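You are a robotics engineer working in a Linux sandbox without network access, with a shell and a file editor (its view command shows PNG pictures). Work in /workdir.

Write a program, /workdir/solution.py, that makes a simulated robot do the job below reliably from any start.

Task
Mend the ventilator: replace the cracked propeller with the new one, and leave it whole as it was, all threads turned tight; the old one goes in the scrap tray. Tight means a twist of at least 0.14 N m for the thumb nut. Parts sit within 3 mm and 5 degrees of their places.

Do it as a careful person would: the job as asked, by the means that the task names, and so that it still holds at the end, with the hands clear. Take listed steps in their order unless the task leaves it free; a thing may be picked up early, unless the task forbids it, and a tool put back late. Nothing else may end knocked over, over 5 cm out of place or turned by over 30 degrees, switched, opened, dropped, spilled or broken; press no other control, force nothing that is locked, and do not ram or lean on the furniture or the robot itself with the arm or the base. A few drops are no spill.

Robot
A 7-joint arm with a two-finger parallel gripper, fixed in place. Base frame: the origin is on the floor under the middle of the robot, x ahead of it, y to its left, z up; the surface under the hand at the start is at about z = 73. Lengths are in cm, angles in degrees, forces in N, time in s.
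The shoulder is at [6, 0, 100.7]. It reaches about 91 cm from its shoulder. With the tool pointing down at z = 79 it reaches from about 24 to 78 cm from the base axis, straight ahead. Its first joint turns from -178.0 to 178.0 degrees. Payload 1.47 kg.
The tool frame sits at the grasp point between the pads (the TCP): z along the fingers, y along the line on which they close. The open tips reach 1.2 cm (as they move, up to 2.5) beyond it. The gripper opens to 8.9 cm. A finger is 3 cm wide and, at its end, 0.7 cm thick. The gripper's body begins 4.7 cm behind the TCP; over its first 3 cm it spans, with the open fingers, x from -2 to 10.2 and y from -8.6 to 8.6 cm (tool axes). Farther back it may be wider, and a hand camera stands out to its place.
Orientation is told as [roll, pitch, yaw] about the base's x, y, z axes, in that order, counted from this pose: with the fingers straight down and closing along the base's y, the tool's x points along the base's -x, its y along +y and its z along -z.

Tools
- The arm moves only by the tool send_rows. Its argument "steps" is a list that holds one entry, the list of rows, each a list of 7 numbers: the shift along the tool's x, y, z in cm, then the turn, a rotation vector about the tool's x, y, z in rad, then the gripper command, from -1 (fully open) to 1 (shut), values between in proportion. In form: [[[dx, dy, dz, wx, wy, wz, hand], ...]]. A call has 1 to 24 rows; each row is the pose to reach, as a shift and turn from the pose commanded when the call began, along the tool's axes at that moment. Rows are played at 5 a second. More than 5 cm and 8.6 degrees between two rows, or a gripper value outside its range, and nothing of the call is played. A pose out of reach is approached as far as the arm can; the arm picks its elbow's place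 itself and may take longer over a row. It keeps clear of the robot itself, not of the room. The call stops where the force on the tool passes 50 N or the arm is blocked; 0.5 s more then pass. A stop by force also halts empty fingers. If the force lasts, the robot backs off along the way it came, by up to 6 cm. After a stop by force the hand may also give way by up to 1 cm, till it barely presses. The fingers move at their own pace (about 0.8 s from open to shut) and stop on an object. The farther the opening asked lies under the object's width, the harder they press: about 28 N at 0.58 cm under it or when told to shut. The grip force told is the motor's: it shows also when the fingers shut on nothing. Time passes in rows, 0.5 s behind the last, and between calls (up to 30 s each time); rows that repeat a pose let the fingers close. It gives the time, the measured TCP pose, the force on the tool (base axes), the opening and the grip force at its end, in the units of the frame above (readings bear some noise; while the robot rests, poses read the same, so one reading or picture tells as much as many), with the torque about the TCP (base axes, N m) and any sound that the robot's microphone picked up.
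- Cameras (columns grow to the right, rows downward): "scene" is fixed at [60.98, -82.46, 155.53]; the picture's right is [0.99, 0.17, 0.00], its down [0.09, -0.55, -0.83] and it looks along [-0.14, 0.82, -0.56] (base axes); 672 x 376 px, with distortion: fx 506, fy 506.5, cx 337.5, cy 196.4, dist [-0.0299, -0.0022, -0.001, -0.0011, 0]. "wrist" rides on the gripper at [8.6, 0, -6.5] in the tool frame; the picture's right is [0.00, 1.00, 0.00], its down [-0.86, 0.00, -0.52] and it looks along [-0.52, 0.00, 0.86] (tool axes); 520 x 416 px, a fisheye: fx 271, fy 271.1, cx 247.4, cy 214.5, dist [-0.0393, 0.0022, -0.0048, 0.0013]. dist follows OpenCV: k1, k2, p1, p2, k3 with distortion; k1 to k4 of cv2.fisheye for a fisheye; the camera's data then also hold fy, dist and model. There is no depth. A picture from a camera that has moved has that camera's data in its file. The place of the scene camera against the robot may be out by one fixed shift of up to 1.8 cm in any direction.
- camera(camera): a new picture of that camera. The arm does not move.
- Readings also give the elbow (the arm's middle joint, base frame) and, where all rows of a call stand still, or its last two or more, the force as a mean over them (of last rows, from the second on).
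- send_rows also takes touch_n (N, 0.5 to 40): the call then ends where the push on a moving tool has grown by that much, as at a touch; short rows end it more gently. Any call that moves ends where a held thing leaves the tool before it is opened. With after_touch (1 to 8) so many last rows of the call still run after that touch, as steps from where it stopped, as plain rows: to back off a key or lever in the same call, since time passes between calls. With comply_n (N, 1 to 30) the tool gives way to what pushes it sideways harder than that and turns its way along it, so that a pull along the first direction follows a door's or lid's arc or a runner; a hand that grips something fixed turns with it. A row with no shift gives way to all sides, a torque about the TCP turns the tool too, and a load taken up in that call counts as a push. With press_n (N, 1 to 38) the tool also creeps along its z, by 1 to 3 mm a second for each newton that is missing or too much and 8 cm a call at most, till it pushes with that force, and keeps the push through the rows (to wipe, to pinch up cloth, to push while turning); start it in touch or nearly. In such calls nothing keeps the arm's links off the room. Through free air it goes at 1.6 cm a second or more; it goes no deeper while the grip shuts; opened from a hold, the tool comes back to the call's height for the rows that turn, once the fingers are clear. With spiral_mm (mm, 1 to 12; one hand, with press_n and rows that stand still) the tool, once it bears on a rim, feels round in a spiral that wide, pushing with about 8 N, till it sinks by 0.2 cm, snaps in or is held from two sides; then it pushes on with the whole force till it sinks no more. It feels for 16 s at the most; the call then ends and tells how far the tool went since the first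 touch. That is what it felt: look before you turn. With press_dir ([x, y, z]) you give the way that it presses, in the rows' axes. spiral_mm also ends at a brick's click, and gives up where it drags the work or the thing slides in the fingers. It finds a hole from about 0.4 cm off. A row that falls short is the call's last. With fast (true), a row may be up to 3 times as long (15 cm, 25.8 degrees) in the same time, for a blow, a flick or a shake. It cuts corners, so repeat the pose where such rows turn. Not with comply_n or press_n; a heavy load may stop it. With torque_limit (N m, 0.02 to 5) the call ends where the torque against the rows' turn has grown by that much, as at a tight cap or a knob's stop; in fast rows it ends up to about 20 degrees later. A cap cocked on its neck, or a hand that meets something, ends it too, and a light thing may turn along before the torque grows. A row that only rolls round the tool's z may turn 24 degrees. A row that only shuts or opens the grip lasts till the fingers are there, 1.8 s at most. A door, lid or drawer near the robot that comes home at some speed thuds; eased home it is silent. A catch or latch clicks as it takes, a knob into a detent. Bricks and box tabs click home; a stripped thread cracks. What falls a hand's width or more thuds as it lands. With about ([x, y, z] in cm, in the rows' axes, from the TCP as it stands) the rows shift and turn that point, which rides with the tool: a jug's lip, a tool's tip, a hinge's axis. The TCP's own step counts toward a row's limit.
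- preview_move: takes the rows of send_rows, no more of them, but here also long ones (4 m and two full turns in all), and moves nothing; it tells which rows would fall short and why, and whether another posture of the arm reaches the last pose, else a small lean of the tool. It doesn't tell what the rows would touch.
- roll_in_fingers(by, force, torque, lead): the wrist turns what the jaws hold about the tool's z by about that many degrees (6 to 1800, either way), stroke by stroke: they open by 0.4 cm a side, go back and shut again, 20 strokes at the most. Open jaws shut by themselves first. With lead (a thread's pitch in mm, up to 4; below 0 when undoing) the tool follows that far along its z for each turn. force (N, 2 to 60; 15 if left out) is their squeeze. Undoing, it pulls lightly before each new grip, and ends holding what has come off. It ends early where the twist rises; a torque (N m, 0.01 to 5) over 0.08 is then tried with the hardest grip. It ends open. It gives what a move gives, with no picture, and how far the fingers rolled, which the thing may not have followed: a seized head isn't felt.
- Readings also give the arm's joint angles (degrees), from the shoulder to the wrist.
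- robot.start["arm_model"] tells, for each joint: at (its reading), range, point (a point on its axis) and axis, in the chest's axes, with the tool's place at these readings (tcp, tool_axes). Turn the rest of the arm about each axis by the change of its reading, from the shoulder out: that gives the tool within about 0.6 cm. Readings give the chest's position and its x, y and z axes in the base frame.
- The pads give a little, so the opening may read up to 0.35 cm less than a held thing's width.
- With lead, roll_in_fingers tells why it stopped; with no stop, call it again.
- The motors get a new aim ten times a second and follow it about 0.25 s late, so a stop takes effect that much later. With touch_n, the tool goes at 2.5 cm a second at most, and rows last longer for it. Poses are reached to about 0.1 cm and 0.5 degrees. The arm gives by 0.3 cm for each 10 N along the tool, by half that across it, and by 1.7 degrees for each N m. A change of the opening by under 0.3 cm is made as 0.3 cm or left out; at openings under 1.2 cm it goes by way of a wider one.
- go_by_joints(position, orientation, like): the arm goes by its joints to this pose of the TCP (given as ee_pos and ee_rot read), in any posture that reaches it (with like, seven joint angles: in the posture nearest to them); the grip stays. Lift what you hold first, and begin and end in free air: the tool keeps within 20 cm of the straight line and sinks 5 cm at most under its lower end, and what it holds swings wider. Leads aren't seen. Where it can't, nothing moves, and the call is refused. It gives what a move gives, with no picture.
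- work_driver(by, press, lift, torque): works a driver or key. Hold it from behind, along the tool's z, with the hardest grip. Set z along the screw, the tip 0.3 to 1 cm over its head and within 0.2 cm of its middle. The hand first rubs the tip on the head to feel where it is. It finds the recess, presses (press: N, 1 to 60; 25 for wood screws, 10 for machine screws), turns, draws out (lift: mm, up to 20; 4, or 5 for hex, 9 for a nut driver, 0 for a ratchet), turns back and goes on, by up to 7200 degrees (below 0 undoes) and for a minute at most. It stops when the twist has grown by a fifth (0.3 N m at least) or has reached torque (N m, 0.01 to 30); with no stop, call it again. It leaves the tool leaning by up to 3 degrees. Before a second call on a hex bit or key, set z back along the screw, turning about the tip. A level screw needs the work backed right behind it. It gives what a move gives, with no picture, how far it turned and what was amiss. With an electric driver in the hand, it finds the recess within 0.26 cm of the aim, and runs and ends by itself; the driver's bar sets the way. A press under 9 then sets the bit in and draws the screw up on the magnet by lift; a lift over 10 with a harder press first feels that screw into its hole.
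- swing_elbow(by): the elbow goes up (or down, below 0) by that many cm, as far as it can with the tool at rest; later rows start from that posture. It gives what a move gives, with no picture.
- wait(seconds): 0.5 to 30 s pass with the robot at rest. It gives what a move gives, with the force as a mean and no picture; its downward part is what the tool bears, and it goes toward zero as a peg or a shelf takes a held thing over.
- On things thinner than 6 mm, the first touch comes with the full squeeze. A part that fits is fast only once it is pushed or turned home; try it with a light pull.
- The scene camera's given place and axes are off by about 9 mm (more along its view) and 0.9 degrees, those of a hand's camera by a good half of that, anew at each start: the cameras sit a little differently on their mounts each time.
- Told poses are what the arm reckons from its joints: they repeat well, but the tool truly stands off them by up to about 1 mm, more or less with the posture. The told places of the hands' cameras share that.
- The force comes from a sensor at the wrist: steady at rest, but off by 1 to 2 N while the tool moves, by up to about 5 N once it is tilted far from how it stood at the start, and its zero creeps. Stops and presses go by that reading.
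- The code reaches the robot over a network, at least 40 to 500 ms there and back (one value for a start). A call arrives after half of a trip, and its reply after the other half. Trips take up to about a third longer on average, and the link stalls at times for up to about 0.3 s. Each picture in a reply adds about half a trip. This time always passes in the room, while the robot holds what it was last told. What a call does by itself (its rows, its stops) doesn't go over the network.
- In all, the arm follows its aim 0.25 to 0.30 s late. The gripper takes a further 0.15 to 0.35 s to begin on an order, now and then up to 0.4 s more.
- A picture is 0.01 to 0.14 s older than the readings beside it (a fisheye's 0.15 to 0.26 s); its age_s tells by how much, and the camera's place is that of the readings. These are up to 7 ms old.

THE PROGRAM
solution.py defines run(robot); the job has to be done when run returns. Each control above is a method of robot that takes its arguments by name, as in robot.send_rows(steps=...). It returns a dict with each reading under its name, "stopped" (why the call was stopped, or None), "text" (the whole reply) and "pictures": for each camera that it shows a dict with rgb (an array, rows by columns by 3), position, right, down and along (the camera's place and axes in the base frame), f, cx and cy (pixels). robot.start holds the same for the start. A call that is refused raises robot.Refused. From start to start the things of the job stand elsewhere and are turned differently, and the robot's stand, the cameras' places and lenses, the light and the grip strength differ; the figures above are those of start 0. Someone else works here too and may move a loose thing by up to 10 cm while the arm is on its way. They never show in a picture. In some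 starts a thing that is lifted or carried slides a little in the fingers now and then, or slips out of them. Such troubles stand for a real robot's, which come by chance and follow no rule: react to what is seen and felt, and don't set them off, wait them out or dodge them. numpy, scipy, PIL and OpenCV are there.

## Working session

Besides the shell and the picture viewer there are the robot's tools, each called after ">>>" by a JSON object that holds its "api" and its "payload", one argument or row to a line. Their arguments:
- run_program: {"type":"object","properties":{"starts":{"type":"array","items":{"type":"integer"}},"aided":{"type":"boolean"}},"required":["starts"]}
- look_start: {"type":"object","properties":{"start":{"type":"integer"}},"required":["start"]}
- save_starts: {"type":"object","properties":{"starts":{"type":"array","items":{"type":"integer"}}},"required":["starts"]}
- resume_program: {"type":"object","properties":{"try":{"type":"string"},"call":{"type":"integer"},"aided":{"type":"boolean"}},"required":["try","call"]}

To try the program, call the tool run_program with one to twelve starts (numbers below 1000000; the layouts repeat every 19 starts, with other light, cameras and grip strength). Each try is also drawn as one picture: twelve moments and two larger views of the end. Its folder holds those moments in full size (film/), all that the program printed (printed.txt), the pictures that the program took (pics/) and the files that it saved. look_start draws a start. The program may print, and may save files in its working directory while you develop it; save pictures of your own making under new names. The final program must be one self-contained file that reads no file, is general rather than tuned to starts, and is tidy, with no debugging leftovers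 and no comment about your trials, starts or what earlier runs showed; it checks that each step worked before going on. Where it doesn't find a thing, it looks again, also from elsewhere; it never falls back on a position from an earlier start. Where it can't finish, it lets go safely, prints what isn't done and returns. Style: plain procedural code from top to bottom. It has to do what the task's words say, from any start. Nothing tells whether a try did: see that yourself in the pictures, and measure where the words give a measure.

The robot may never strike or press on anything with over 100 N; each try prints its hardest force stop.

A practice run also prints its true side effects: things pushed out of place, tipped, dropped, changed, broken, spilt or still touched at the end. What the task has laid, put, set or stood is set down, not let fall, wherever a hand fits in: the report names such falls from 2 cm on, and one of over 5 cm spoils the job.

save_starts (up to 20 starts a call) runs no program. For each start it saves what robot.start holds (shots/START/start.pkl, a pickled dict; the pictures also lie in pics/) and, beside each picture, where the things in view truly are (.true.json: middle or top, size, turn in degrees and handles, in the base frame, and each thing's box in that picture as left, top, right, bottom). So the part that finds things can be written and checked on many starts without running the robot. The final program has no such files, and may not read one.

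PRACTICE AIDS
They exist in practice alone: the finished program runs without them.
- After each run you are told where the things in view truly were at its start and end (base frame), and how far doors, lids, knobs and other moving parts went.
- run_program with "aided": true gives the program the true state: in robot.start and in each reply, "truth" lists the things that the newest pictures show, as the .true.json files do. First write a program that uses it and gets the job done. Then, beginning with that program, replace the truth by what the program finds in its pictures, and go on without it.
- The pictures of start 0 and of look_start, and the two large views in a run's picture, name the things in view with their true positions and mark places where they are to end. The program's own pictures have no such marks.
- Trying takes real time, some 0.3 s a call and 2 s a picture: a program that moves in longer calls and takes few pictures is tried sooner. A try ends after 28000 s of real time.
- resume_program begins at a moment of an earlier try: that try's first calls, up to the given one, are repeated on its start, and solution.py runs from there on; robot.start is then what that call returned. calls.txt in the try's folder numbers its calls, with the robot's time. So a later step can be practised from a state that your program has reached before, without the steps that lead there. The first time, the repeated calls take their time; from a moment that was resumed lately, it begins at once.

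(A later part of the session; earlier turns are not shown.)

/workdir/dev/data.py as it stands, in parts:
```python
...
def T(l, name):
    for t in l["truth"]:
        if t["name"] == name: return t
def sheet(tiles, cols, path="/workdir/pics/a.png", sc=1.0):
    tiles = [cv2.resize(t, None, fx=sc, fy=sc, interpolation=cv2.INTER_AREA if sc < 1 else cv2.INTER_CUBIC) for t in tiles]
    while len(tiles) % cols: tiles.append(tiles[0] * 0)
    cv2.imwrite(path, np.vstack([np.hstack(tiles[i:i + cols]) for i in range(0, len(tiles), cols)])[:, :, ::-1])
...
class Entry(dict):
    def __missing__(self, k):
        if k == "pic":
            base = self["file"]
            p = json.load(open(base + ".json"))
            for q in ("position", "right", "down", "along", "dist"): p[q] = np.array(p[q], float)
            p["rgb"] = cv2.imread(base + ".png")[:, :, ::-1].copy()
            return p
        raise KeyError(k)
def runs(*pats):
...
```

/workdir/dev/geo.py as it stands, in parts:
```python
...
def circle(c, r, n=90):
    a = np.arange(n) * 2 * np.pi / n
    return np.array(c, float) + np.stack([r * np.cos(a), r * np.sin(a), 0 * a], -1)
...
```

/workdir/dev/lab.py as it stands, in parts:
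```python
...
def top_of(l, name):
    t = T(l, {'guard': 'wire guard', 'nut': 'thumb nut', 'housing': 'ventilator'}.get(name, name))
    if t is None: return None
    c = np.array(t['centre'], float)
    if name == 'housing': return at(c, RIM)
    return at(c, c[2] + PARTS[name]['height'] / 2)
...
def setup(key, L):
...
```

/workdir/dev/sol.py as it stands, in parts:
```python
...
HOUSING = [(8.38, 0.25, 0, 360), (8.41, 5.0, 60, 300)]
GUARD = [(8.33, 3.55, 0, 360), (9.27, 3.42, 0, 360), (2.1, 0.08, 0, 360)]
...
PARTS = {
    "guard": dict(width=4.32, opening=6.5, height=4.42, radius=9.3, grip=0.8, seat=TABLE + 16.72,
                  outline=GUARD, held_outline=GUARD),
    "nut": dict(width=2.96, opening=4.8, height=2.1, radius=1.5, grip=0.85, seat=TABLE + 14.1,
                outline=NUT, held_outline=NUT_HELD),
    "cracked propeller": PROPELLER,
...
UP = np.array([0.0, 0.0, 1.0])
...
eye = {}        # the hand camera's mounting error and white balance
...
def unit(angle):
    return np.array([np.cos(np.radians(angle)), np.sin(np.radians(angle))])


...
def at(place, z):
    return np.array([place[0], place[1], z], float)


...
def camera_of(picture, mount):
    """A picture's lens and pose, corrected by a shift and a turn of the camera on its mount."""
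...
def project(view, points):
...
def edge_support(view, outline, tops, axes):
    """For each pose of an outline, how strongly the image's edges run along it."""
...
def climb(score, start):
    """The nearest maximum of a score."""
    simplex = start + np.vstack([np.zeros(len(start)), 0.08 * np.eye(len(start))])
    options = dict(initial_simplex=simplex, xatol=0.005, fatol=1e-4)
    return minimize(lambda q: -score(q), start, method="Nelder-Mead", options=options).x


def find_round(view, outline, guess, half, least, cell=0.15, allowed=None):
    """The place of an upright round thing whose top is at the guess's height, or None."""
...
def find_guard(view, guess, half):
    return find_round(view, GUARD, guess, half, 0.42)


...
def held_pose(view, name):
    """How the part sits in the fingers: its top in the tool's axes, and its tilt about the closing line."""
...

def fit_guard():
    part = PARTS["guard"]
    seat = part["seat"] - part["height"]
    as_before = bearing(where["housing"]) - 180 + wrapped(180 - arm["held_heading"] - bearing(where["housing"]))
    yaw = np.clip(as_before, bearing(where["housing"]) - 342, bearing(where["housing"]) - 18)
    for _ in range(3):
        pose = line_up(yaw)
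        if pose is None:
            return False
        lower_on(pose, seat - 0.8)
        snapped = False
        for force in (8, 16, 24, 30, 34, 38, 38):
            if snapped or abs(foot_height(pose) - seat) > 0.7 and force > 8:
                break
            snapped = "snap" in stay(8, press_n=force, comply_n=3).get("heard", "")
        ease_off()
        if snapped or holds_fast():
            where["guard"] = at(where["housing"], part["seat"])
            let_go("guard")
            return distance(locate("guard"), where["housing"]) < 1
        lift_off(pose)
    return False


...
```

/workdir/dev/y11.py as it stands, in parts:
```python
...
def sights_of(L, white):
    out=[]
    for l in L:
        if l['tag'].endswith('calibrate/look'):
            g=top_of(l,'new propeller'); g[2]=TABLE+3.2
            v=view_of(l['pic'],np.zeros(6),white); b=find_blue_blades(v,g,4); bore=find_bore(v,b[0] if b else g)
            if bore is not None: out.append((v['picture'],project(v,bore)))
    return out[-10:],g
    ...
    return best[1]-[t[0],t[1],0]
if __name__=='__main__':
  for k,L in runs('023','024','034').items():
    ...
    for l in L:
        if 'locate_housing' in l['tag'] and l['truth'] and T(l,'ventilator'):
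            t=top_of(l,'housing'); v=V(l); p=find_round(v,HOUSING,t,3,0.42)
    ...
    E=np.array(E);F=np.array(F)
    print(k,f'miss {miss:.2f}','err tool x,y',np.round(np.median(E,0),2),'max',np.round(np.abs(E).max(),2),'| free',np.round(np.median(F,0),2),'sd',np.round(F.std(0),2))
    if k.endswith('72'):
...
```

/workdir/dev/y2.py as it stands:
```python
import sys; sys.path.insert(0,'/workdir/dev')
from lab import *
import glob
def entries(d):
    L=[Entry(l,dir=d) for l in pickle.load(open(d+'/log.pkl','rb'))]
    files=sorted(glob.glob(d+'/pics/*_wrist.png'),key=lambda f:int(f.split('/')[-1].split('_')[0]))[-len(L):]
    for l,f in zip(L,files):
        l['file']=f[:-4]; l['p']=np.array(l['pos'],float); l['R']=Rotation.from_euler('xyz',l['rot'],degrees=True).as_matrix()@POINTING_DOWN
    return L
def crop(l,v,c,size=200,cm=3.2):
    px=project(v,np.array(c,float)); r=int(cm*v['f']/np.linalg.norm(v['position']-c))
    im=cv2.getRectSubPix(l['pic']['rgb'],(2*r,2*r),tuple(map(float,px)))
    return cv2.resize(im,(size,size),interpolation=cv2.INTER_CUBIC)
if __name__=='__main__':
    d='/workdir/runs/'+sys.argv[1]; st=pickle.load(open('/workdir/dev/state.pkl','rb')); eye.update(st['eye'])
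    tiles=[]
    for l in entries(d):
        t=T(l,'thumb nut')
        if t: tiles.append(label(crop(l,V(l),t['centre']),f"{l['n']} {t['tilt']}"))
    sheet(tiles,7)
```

```bash
cd /workdir/dev; cat lab.py; time python3 y11.py
```

```text
import sys, pickle, os; sys.path.insert(0, '/workdir/dev')
import numpy as np, cv2, sol
from sol import *
from data import *
arm['shoulder'] = np.array([6, 0, 100.7])
def top_of(l, name):
    t = T(l, {'guard': 'wire guard', 'nut': 'thumb nut', 'housing': 'ventilator'}.get(name, name))
    if t is None: return None
    c = np.array(t['centre'], float)
    if name == 'housing': return at(c, RIM)
    return at(c, c[2] + PARTS[name]['height'] / 2)
_M = pickle.load(open('/workdir/dev/mcache.pkl', 'rb')) if os.path.exists('/workdir/dev/mcache.pkl') else {}
def setup(key, L):
    if key not in _M:
        white = white_of(L[0]['pic']); sights = []
        for l in L:
            if l['tag'].endswith('calibrate/look'):
                g = top_of(l, 'new propeller'); g[2] = TABLE + 3.2
                v = view_of(l['pic'], np.zeros(6), white); b = find_blue_blades(v, g, 4); bore = find_bore(v, b[0] if b else g)
                if bore is not None: sights.append((v['picture'], project(v, bore)))
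        m, miss = solve_mount(sights[-10:], g); _M[key] = (m, white, miss, len(sights))
        pickle.dump(_M, open('/workdir/dev/mcache.pkl', 'wb'))
    eye['mount'], eye['white'] = _M[key][:2]
    return _M[key]
def V(l):
    arm['p'], arm['R'] = l['p'], l['R']
    return view_of(l['pic'], eye['mount'], eye['white'])
def N(L, n): return [l for l in L if l['n'] == n][0]
023_start44 miss 0.33 err tool x,y [ 0.1  -0.01] max 0.17 | free [ 0.13 -0.02 -0.03] sd [0.09 0.1  0.01]
023_start45 miss 0.30 err tool x,y [ 0.01 -0.02] max 0.1 | free [ 0.02 -0.02 -0.02] sd [0.03 0.05 0.01]
023_start46 miss 0.58 err tool x,y [ 0.06 -0.01] max 0.11 | free [ 0.06 -0.    0.04] sd [0.02 0.02 0.01]
023_start47 miss 0.27 err tool x,y [0. 0.] max 0.04 | free [ 0.02 -0.01 -0.03] sd [0.03 0.03 0.01]
023_start48 miss 0.52 err tool x,y [ 0.06 -0.09] max 0.13 | free [ 0.07 -0.09 -0.01] sd [0.08 0.06 0.01]
023_start49 miss 1.19 err tool x,y [-0.05  0.04] max 0.12 | free [0.06 0.08 0.1 ] sd [0.05 0.07 0.01]
023_start50 miss 0.30 err tool x,y [-0.    0.02] max 0.06 | free [ 0.01  0.03 -0.02] sd [0.03 0.02 0.01]
023_start51 miss 0.43 err tool x,y [-0.04  0.04] max 0.09 | free [-0.02  0.03 -0.05] sd [0.05 0.04 0.01]
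023_start52 miss 0.31 err tool x,y [0.19 0.01] max 0.23 | free [ 0.19  0.01 -0.02] sd [0.07 0.08 0.01]
023_start53 miss 0.24 err tool x,y [ 0.06 -0.01] max 0.08 | free [ 0.06 -0.01 -0.02] sd [0.05 0.04 0.02]
023_start54 miss 0.30 err tool x,y [0.02 0.02] max 0.07 | free [ 0.02  0.02 -0.  ] sd [0.03 0.02 0.01]
023_start55 miss 0.27 err tool x,y [0.02 0.01] max 0.07 | free [ 0.03 -0.   -0.06] sd [0.03 0.02 0.01]
024_start56 miss 0.22 err tool x,y [ 0.   -0.05] max 0.07 | free [ 0.01 -0.06 -0.02] sd [0.04 0.03 0.01]
024_start57 miss 0.29 err tool x,y [-0.03 -0.02] max 0.08 | free [-0.03 -0.    0.02] sd [0.02 0.03 0.01]
024_start58 miss 0.35 err tool x,y [ 0.11 -0.06] max 0.19 | free [ 0.11 -0.04 -0.03] sd [0.09 0.05 0.01]
024_start59 miss 0.19 err tool x,y [-0.    0.02] max 0.06 | free [-0.    0.01 -0.04] sd [0.03 0.04 0.01]
024_start60 miss 0.26 err tool x,y [ 0.01 -0.07] max 0.13 | free [ 0.01 -0.07 -0.  ] sd [0.08 0.06 0.01]
024_start61 miss 0.58 err tool x,y [-0.05  0.07] max 0.15 | free [-0.05  0.08  0.02] sd [0.08 0.06 0.02]
034_start62 miss 0.14 err tool x,y [-0.03  0.02] max 0.09 | free [-0.02  0.02 -0.03] sd [0.04 0.05 0.01]
034_start63 miss 0.42 err tool x,y [0.02 0.17] max 0.21 | free [ 0.04  0.16 -0.07] sd [0.11 0.09 0.01]
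034_start64 miss 0.47 err tool x,y [-0.07  0.09] max 0.09 | free [-0.08  0.09 -0.02] sd [0. 0. 0.]
034_start65 miss 0.23 err tool x,y [ 0.03 -0.05] max 0.1 | free [ 0.03 -0.06 -0.03] sd [0.04 0.04 0.  ]
034_start66 miss 0.31 err tool x,y [ 0.02 -0.08] max 0.14 | free [ 0.04 -0.09 -0.02] sd [0.05 0.08 0.01]
034_start67 miss 0.24 err tool x,y [-0.02 -0.06] max 0.12 | free [-0.02 -0.06 -0.  ] sd [0.05 0.08 0.01]
034_start68 miss 0.49 err tool x,y [ 0.02 -0.03] max 0.1 | free [ 0.01 -0.03 -0.  ] sd [0.05 0.06 0.01]
034_start69 miss 0.32 err tool x,y [-0.03 -0.04] max 0.15 | free [-0.03 -0.03  0.01] sd [0.07 0.08 0.01]
034_start70 miss 0.32 err tool x,y [0.   0.02] max 0.06 | free [0.   0.02 0.01] sd [0.02 0.02 0.01]
034_start71 miss 0.31 err tool x,y [-0.1   0.04] max 0.15 | free [-0.09  0.02 -0.04] sd [0.08 0.06 0.01]
034_start72 miss 0.87 err tool x,y [ 0.4  -0.11] max 0.48 | free [ 0.13 -0.09 -0.19] sd [0.17 0.11 0.05]
[[-0.04, 2.39], [-1.0, 2.31], [2.74, 0.64], [0.6, -2.25], [-2.73, -0.67], [-1.62, 0.19], [-2.3, -0.47], [0.92, -2.23], [0.73, 0.17], [0.44, 0.69]]
{'f': 271.0, 'fy': 271.1, 'cx': 247.4, 'cy': 214.5, 'dist': array([-0.0393,  0.0022, -0.0048,  0.0013])}
034_start73 miss 0.28 err tool x,y [-0.    0.05] max 0.08 | free [ 0.02  0.03 -0.04] sd [0.03 0.01 0.01]
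real	0m18.675s
user	0m18.515s
sys	0m0.316s
```

```bash
cd /workdir/dev; cat data.py; cat > y15.py <<'E'
from y11 import *
def fit3(v, outline, start):
    ray=(start-v['position'])/np.linalg.norm(start-v['position'])
    f=lambda q: edge_support(v,outline,(at(q,start[2])+q[2]*ray*2)[None],UP[None])[0]
    best=max((climb(f,np.array([start[0],start[1],s])) for s in (-0.2,0,0.2)),key=f)
    return at(best,start[2])+best[2]*ray*2, best[2]*2
def solve2(sights,bore,extra,g,w=0.04):
    def misses(q):
        point = at(q[6:8], bore[2])
        seen = [(project(camera_of(picture, q[:6]), point) - pixel) / 0.25 for picture, pixel in sights]
        for pic,c in extra:
            cam=camera_of(pic,q[:6]); seen.append((cam['axes']@(at(q[8:],g[2])-cam['position'])-c)/w)
        return np.concatenate(seen + [q[:3] / 0.4, q[3:6] / 0.006])
    fit = least_squares(misses, np.r_[np.zeros(6), bore[:2], g[:2]], x_scale=[1, 1, 1, 0.02, 0.02, 0.02, 1, 1,1,1])
    return fit.x[:6]
def evaluate(L):
    E=[];H=[]
    for l in L:
        if 'locate_housing' in l['tag'] and l['truth'] and T(l,'ventilator'):
            t=top_of(l,'housing'); v=V(l); p=find_round(v,HOUSING,t,3,0.42)
            if p is not None: E.append([*((p-t)@l['R'][:,:2]),fit3(v,HOUSING,p)[1]])
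        if 'line_up' in l['tag']:
            name='nut' if 'fit_nut' in l['tag'] else 'guard' if 'fit_guard' in l['tag'] else 'new propeller'
            t=top_of(l,name)
            if t is not None and abs(l['gap']-PARTS[name]['width'])<0.4 and T(l,{'guard':'wire guard','nut':'thumb nut'}.get(name,name))['tilt']<2:
                top,tilt=held_pose(V(l),name); H.append((name,top-(t-l['p'])@l['R']))
    return np.median(E,0), {n:np.mean([h for m,h in H if m==n],0) for n in ('new propeller','nut','guard') if any(m==n for m,_ in H)}
def work(item):
    k,L=item
    m,white,miss,n=setup(k,L); S,g=sights_of(L,white)
    a=evaluate(L)
    extra=[];ds=[]
    for l in [l for l in L if l['tag']=='prepare/locate/search/look'][-1:]:
        t=top_of(l,'guard'); t[2]=PARTS['guard']['seat']; v=V(l); p=find_guard(v,t,3); P,d=fit3(v,GUARD,p); ds.append(d)
        extra.append((v['picture'],v['axes']@(P-v['position'])))
    eye['mount']=solve2(S,g,extra,t,0.02)
    b=evaluate(L)
    return k,miss,ds,a,b
if __name__=='__main__':
    from multiprocessing import Pool
    R=runs('023','024','034')
    with Pool(6) as P: out=P.map(work,list(R.items()))
    np.set_printoptions(precision=2,suppress=True,floatmode='fixed')
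    for k,miss,ds,a,b in out:
        print(k,f'{miss:.2f}',np.array(ds),'H',a[0],'->',b[0],'nut',a[1].get('nut'),'->',b[1].get('nut'))
    for i in (3,4):
        print('housing rms',np.sqrt(np.mean([o[i][0]**2 for o in out],0)),'mean',np.mean([o[i][0] for o in out],0))
        for n in ('new propeller','nut','guard'):
            X=np.array([o[i][1][n] for o in out if n in o[i][1]]); D=np.array([o[i][1][n][:2]-o[i][0][:2] for o in out if n in o[i][1]]); print(n,X.mean(0),X.std(0),'rel to housing',D.mean(0),D.std(0),np.abs(D).max(0))
E
nproc; time python3 y15.py
```

```text
import pickle, glob, numpy as np, cv2
def logs(*pats):
    out = {}
    for pat in pats:
        for d in glob.glob(f"/workdir/runs/{pat}_start*"):
            try: out[int(d.split("start")[1])] = pickle.load(open(d + "/log.pkl", "rb"))
            except FileNotFoundError: pass
    return dict(sorted(out.items()))
def T(l, name):
    for t in l["truth"]:
        if t["name"] == name: return t
def sheet(tiles, cols, path="/workdir/pics/a.png", sc=1.0):
    tiles = [cv2.resize(t, None, fx=sc, fy=sc, interpolation=cv2.INTER_AREA if sc < 1 else cv2.INTER_CUBIC) for t in tiles]
    while len(tiles) % cols: tiles.append(tiles[0] * 0)
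    cv2.imwrite(path, np.vstack([np.hstack(tiles[i:i + cols]) for i in range(0, len(tiles), cols)])[:, :, ::-1])
def label(im, s):
    im = np.ascontiguousarray(im); cv2.putText(im, str(s), (5, 20), 0, 0.7, (0, 255, 0), 2); return im
import json
from scipy.spatial.transform import Rotation as _Rot
class Entry(dict):
    def __missing__(self, k):
        if k == "pic":
            base = self["file"]
            p = json.load(open(base + ".json"))
            for q in ("position", "right", "down", "along", "dist"): p[q] = np.array(p[q], float)
            p["rgb"] = cv2.imread(base + ".png")[:, :, ::-1].copy()
            return p
        raise KeyError(k)
def runs(*pats):
    out = {}
    for pat in pats:
        for d in sorted(glob.glob(f"/workdir/runs/{pat}_start*"), key=lambda d: int(d.split("start")[1])):
            try: L = [Entry(l, dir=d) for l in pickle.load(open(d + "/log.pkl", "rb"))]
            except FileNotFoundError: continue
            files = sorted(glob.glob(d + "/pics/*_wrist.png"), key=lambda f: int(f.split("/")[-1].split("_")[0]))[1:]
            for l, f in zip(L, files): l["file"] = f[:-4]
            for l in L:
                l["p"] = np.array(l["pos"], float); l["R"] = _Rot.from_euler("xyz", l["rot"], degrees=True).as_matrix() @ np.diag([-1.0, 1, -1])
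            out[d.split("/")[-1]] = L
    return out
2
023_start44 0.33 [-0.05] H [ 0.10 -0.01  0.08] -> [ 0.11 -0.01  0.11] nut [0.05 0.09 0.04] -> [0.04 0.09 0.06]
023_start45 0.30 [0.04] H [ 0.01 -0.02  0.03] -> [ 0.01 -0.02  0.01] nut [ 0.13 -0.02 -0.04] -> [ 0.15 -0.02 -0.06]
023_start46 0.58 [-0.14] H [ 0.06 -0.01 -0.08] -> [0.05 0.00 0.02] nut [ 0.14  0.03 -0.06] -> [ 0.10  0.03 -0.00]
023_start47 0.27 [0.02] H [0.00 0.00 0.06] -> [0.00 0.00 0.04] nut [ 0.06 -0.02 -0.01] -> [ 0.07 -0.03 -0.03]
023_start48 0.52 [0.01] H [ 0.06 -0.09  0.04] -> [ 0.06 -0.09  0.04] nut [-0.01  0.00  0.11] -> [0.00 0.00 0.10]
023_start49 1.19 [-0.24] H [-0.05  0.04 -0.21] -> [ 0.08  0.07 -0.04] nut [ 0.11  0.18 -0.20] -> [ 0.04  0.18 -0.08]
023_start50 0.30 [-0.02] H [-0.00  0.02  0.04] -> [-0.00  0.03  0.06] nut [-0.13 -0.00  0.08] -> [-0.14 -0.00  0.09]
023_start51 0.43 [0.04] H [-0.04  0.04  0.11] -> [-0.03  0.03  0.08] nut [-0.01 -0.09  0.02] -> [ 0.01 -0.09 -0.01]
023_start52 0.31 [-0.01] H [0.19 0.01 0.06] -> [0.19 0.01 0.06] nut [0.03 0.14 0.01] -> [0.04 0.14 0.00]
023_start53 0.24 [-0.14] H [ 0.06 -0.01  0.06] -> [ 0.04 -0.01  0.15] nut None -> None
023_start54 0.30 [0.02] H [0.02 0.02 0.01] -> [ 0.02  0.02 -0.00] nut [-0.15 -0.06  0.07] -> [-0.14 -0.06  0.05]
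023_start55 0.27 [0.08] H [0.02 0.01 0.13] -> [0.02 0.00 0.06] nut [-0.00 -0.01  0.03] -> [ 0.02 -0.01 -0.01]
024_start56 0.22 [-0.00] H [ 0.00 -0.05  0.05] -> [ 0.01 -0.05  0.06] nut [-0.07 -0.02  0.06] -> [-0.07 -0.02  0.05]
024_start57 0.29 [-0.08] H [-0.03 -0.02 -0.05] -> [-0.04 -0.01  0.01] nut [-0.05 -0.02 -0.05] -> [-0.10 -0.02  0.01]
024_start58 0.35 [0.03] H [ 0.11 -0.06  0.07] -> [ 0.11 -0.06  0.04] nut [0.05 0.09 0.02] -> [ 0.06  0.09 -0.00]
024_start59 0.19 [0.02] H [-0.00  0.02  0.09] -> [-0.00  0.02  0.08] nut [ 0.03 -0.05  0.04] -> [ 0.03 -0.05  0.04]
024_start60 0.26 [-0.08] H [ 0.01 -0.07  0.01] -> [ 0.01 -0.07  0.06] nut [ 0.03 -0.04 -0.01] -> [-0.00 -0.04  0.03]
024_start61 0.58 [-0.06] H [-0.05  0.07 -0.04] -> [-0.05  0.08  0.00] nut [-0.03  0.01 -0.05] -> [-0.06  0.01 -0.02]
034_start62 0.14 [0.05] H [-0.03  0.02  0.08] -> [-0.03  0.02  0.04] nut [-0.15 -0.02  0.12] -> [-0.14 -0.02  0.11]
034_start63 0.42 [0.14] H [0.02 0.17 0.15] -> [0.03 0.15 0.05] nut [-0.23  0.03  0.05] -> [-0.19  0.03 -0.02]
034_start64 0.47 [0.00] H [-0.07  0.09  0.06] -> [-0.08  0.09  0.06] nut None -> None
034_start65 0.23 [0.07] H [ 0.03 -0.05  0.06] -> [ 0.03 -0.06  0.01] nut [ 0.05 -0.00  0.01] -> [ 0.08 -0.00 -0.03]
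034_start66 0.31 [0.04] H [ 0.02 -0.08  0.05] -> [ 0.02 -0.09  0.02] nut [ 0.01 -0.07 -0.02] -> [ 0.03 -0.07 -0.04]
034_start67 0.24 [-0.05] H [-0.02 -0.06  0.00] -> [-0.02 -0.06  0.04] nut [-0.09 -0.02  0.09] -> [-0.11 -0.02  0.12]
034_start68 0.49 [-0.07] H [ 0.02 -0.03  0.01] -> [ 0.01 -0.03  0.06] nut [ 0.11 -0.10 -0.05] -> [ 0.08 -0.11 -0.01]
034_start69 0.32 [-0.04] H [-0.03 -0.04 -0.00] -> [-0.03 -0.04  0.02] nut [-0.01 -0.09 -0.03] -> [-0.03 -0.09  0.00]
034_start70 0.32 [-0.05] H [ 0.00  0.02 -0.01] -> [-0.01  0.02  0.02] nut [ 0.01 -0.05 -0.03] -> [-0.01 -0.05 -0.00]
034_start71 0.31 [0.09] H [-0.10  0.04  0.11] -> [-0.10  0.02  0.03] nut [-0.19 -0.07  0.09] -> [-0.16 -0.07  0.05]
034_start72 0.87 [0.02] H [ 0.40 -0.11  0.45] -> [ 0.40 -0.11  0.43] nut [-0.22  0.02  0.35] -> [-0.21  0.02  0.34]
034_start73 0.28 [0.08] H [-0.00  0.05  0.10] -> [0.01 0.04 0.04] nut [-0.05 -0.01  0.04] -> [-0.03 -0.01 -0.00]
housing rms [0.09 0.06 0.11] mean [ 0.02 -0.00  0.05]
new propeller [-0.04 -0.01  0.01] [0.09 0.06 0.08] rel to housing [-0.06 -0.01] [0.14 0.05] [0.67 0.11]
nut [-0.02 -0.01  0.02] [0.10 0.07 0.09] rel to housing [-0.05 -0.00] [0.14 0.08] [0.61 0.15]
guard [-0.06 -0.02  0.00] [0.10 0.06 0.06] rel to housing [-0.08 -0.01] [0.09 0.05] [0.25 0.10]
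housing rms [0.09 0.06 0.10] mean [ 0.03 -0.00  0.06]
new propeller [-0.04 -0.01  0.02] [0.08 0.06 0.07] rel to housing [-0.07 -0.00] [0.12 0.05] [0.67 0.10]
nut [-0.02 -0.01  0.03] [0.09 0.07 0.08] rel to housing [-0.05  0.00] [0.13 0.08] [0.61 0.15]
guard [-0.06 -0.02  0.00] [0.08 0.06 0.03] rel to housing [-0.08 -0.01] [0.05 0.05] [0.18 0.09]
real	1m21.193s
user	2m28.461s
sys	0m8.736s
```

```bash
cd /workdir/dev; cat > y16.py <<'E'
from y15 import *
R=runs('034'); k='034_start72'; L=R[k]; m,white,miss,n=setup(k,L); print(np.round(m[:3],2),np.round(np.degrees(m[3:]),2))
tiles=[]
for l in L:
    for name,outline,cond in (('guard',GUARD,l['n']<50 and l['n']>42),('housing',HOUSING,'locate_housing' in l['tag'] and l['n']<110)):
        if cond:
            t=top_of(l,name); v=V(l)
            if name=='guard': t[2]=PARTS['guard']['seat']
            ray=(t-v['position'])/np.linalg.norm(t-v['position'])
            sc=[]
            for d in np.arange(-0.6,0.81,0.1):
                f=lambda q: edge_support(v,outline,(at(q,t[2])+d*ray)[None],UP[None])[0]
                sc.append(f(climb(f,t[:2])))
            print(l['n'],name,np.round(sc,3))
            im=cv2.resize(l['pic']['rgb'],None,fx=2,fy=2,interpolation=cv2.INTER_CUBIC)
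            for r,dd,a,b in outline:
                for p in project(v,np.array([t+at(r*unit(x),-dd) for x in range(0,360,6)])): cv2.circle(im,tuple(int(x) for x in (p+0.5)*2-0.5),1,(255,0,0),-1)
            if len(tiles)<1 or name=='housing' and len(tiles)<2: tiles.append(im)
sheet(tiles,2)
E
python3 y16.py
```

```text
[-0.44 -0.37 -0.3 ] [ 0.21 -0.1   0.95]
44 guard [0.055 0.076 0.088 0.11  0.135 0.152 0.159 0.154 0.14  0.123 0.105 0.092
 0.054 0.047 0.072]
48 guard [0.067 0.075 0.086 0.104 0.134 0.16  0.172 0.169 0.15  0.124 0.097 0.074
 0.06  0.051 0.046]
71 housing [0.114 0.118 0.134 0.145 0.153 0.178 0.195 0.201 0.191 0.172 0.151 0.109
 0.103 0.101 0.105]
99 housing [0.084 0.09  0.093 0.094 0.094 0.124 0.141 0.15  0.151 0.182 0.2   0.2
 0.184 0.165 0.151]
105 housing [0.094 0.104 0.112 0.118 0.12  0.142 0.149 0.156 0.149 0.177 0.191 0.194
 0.181 0.156 0.134]
```

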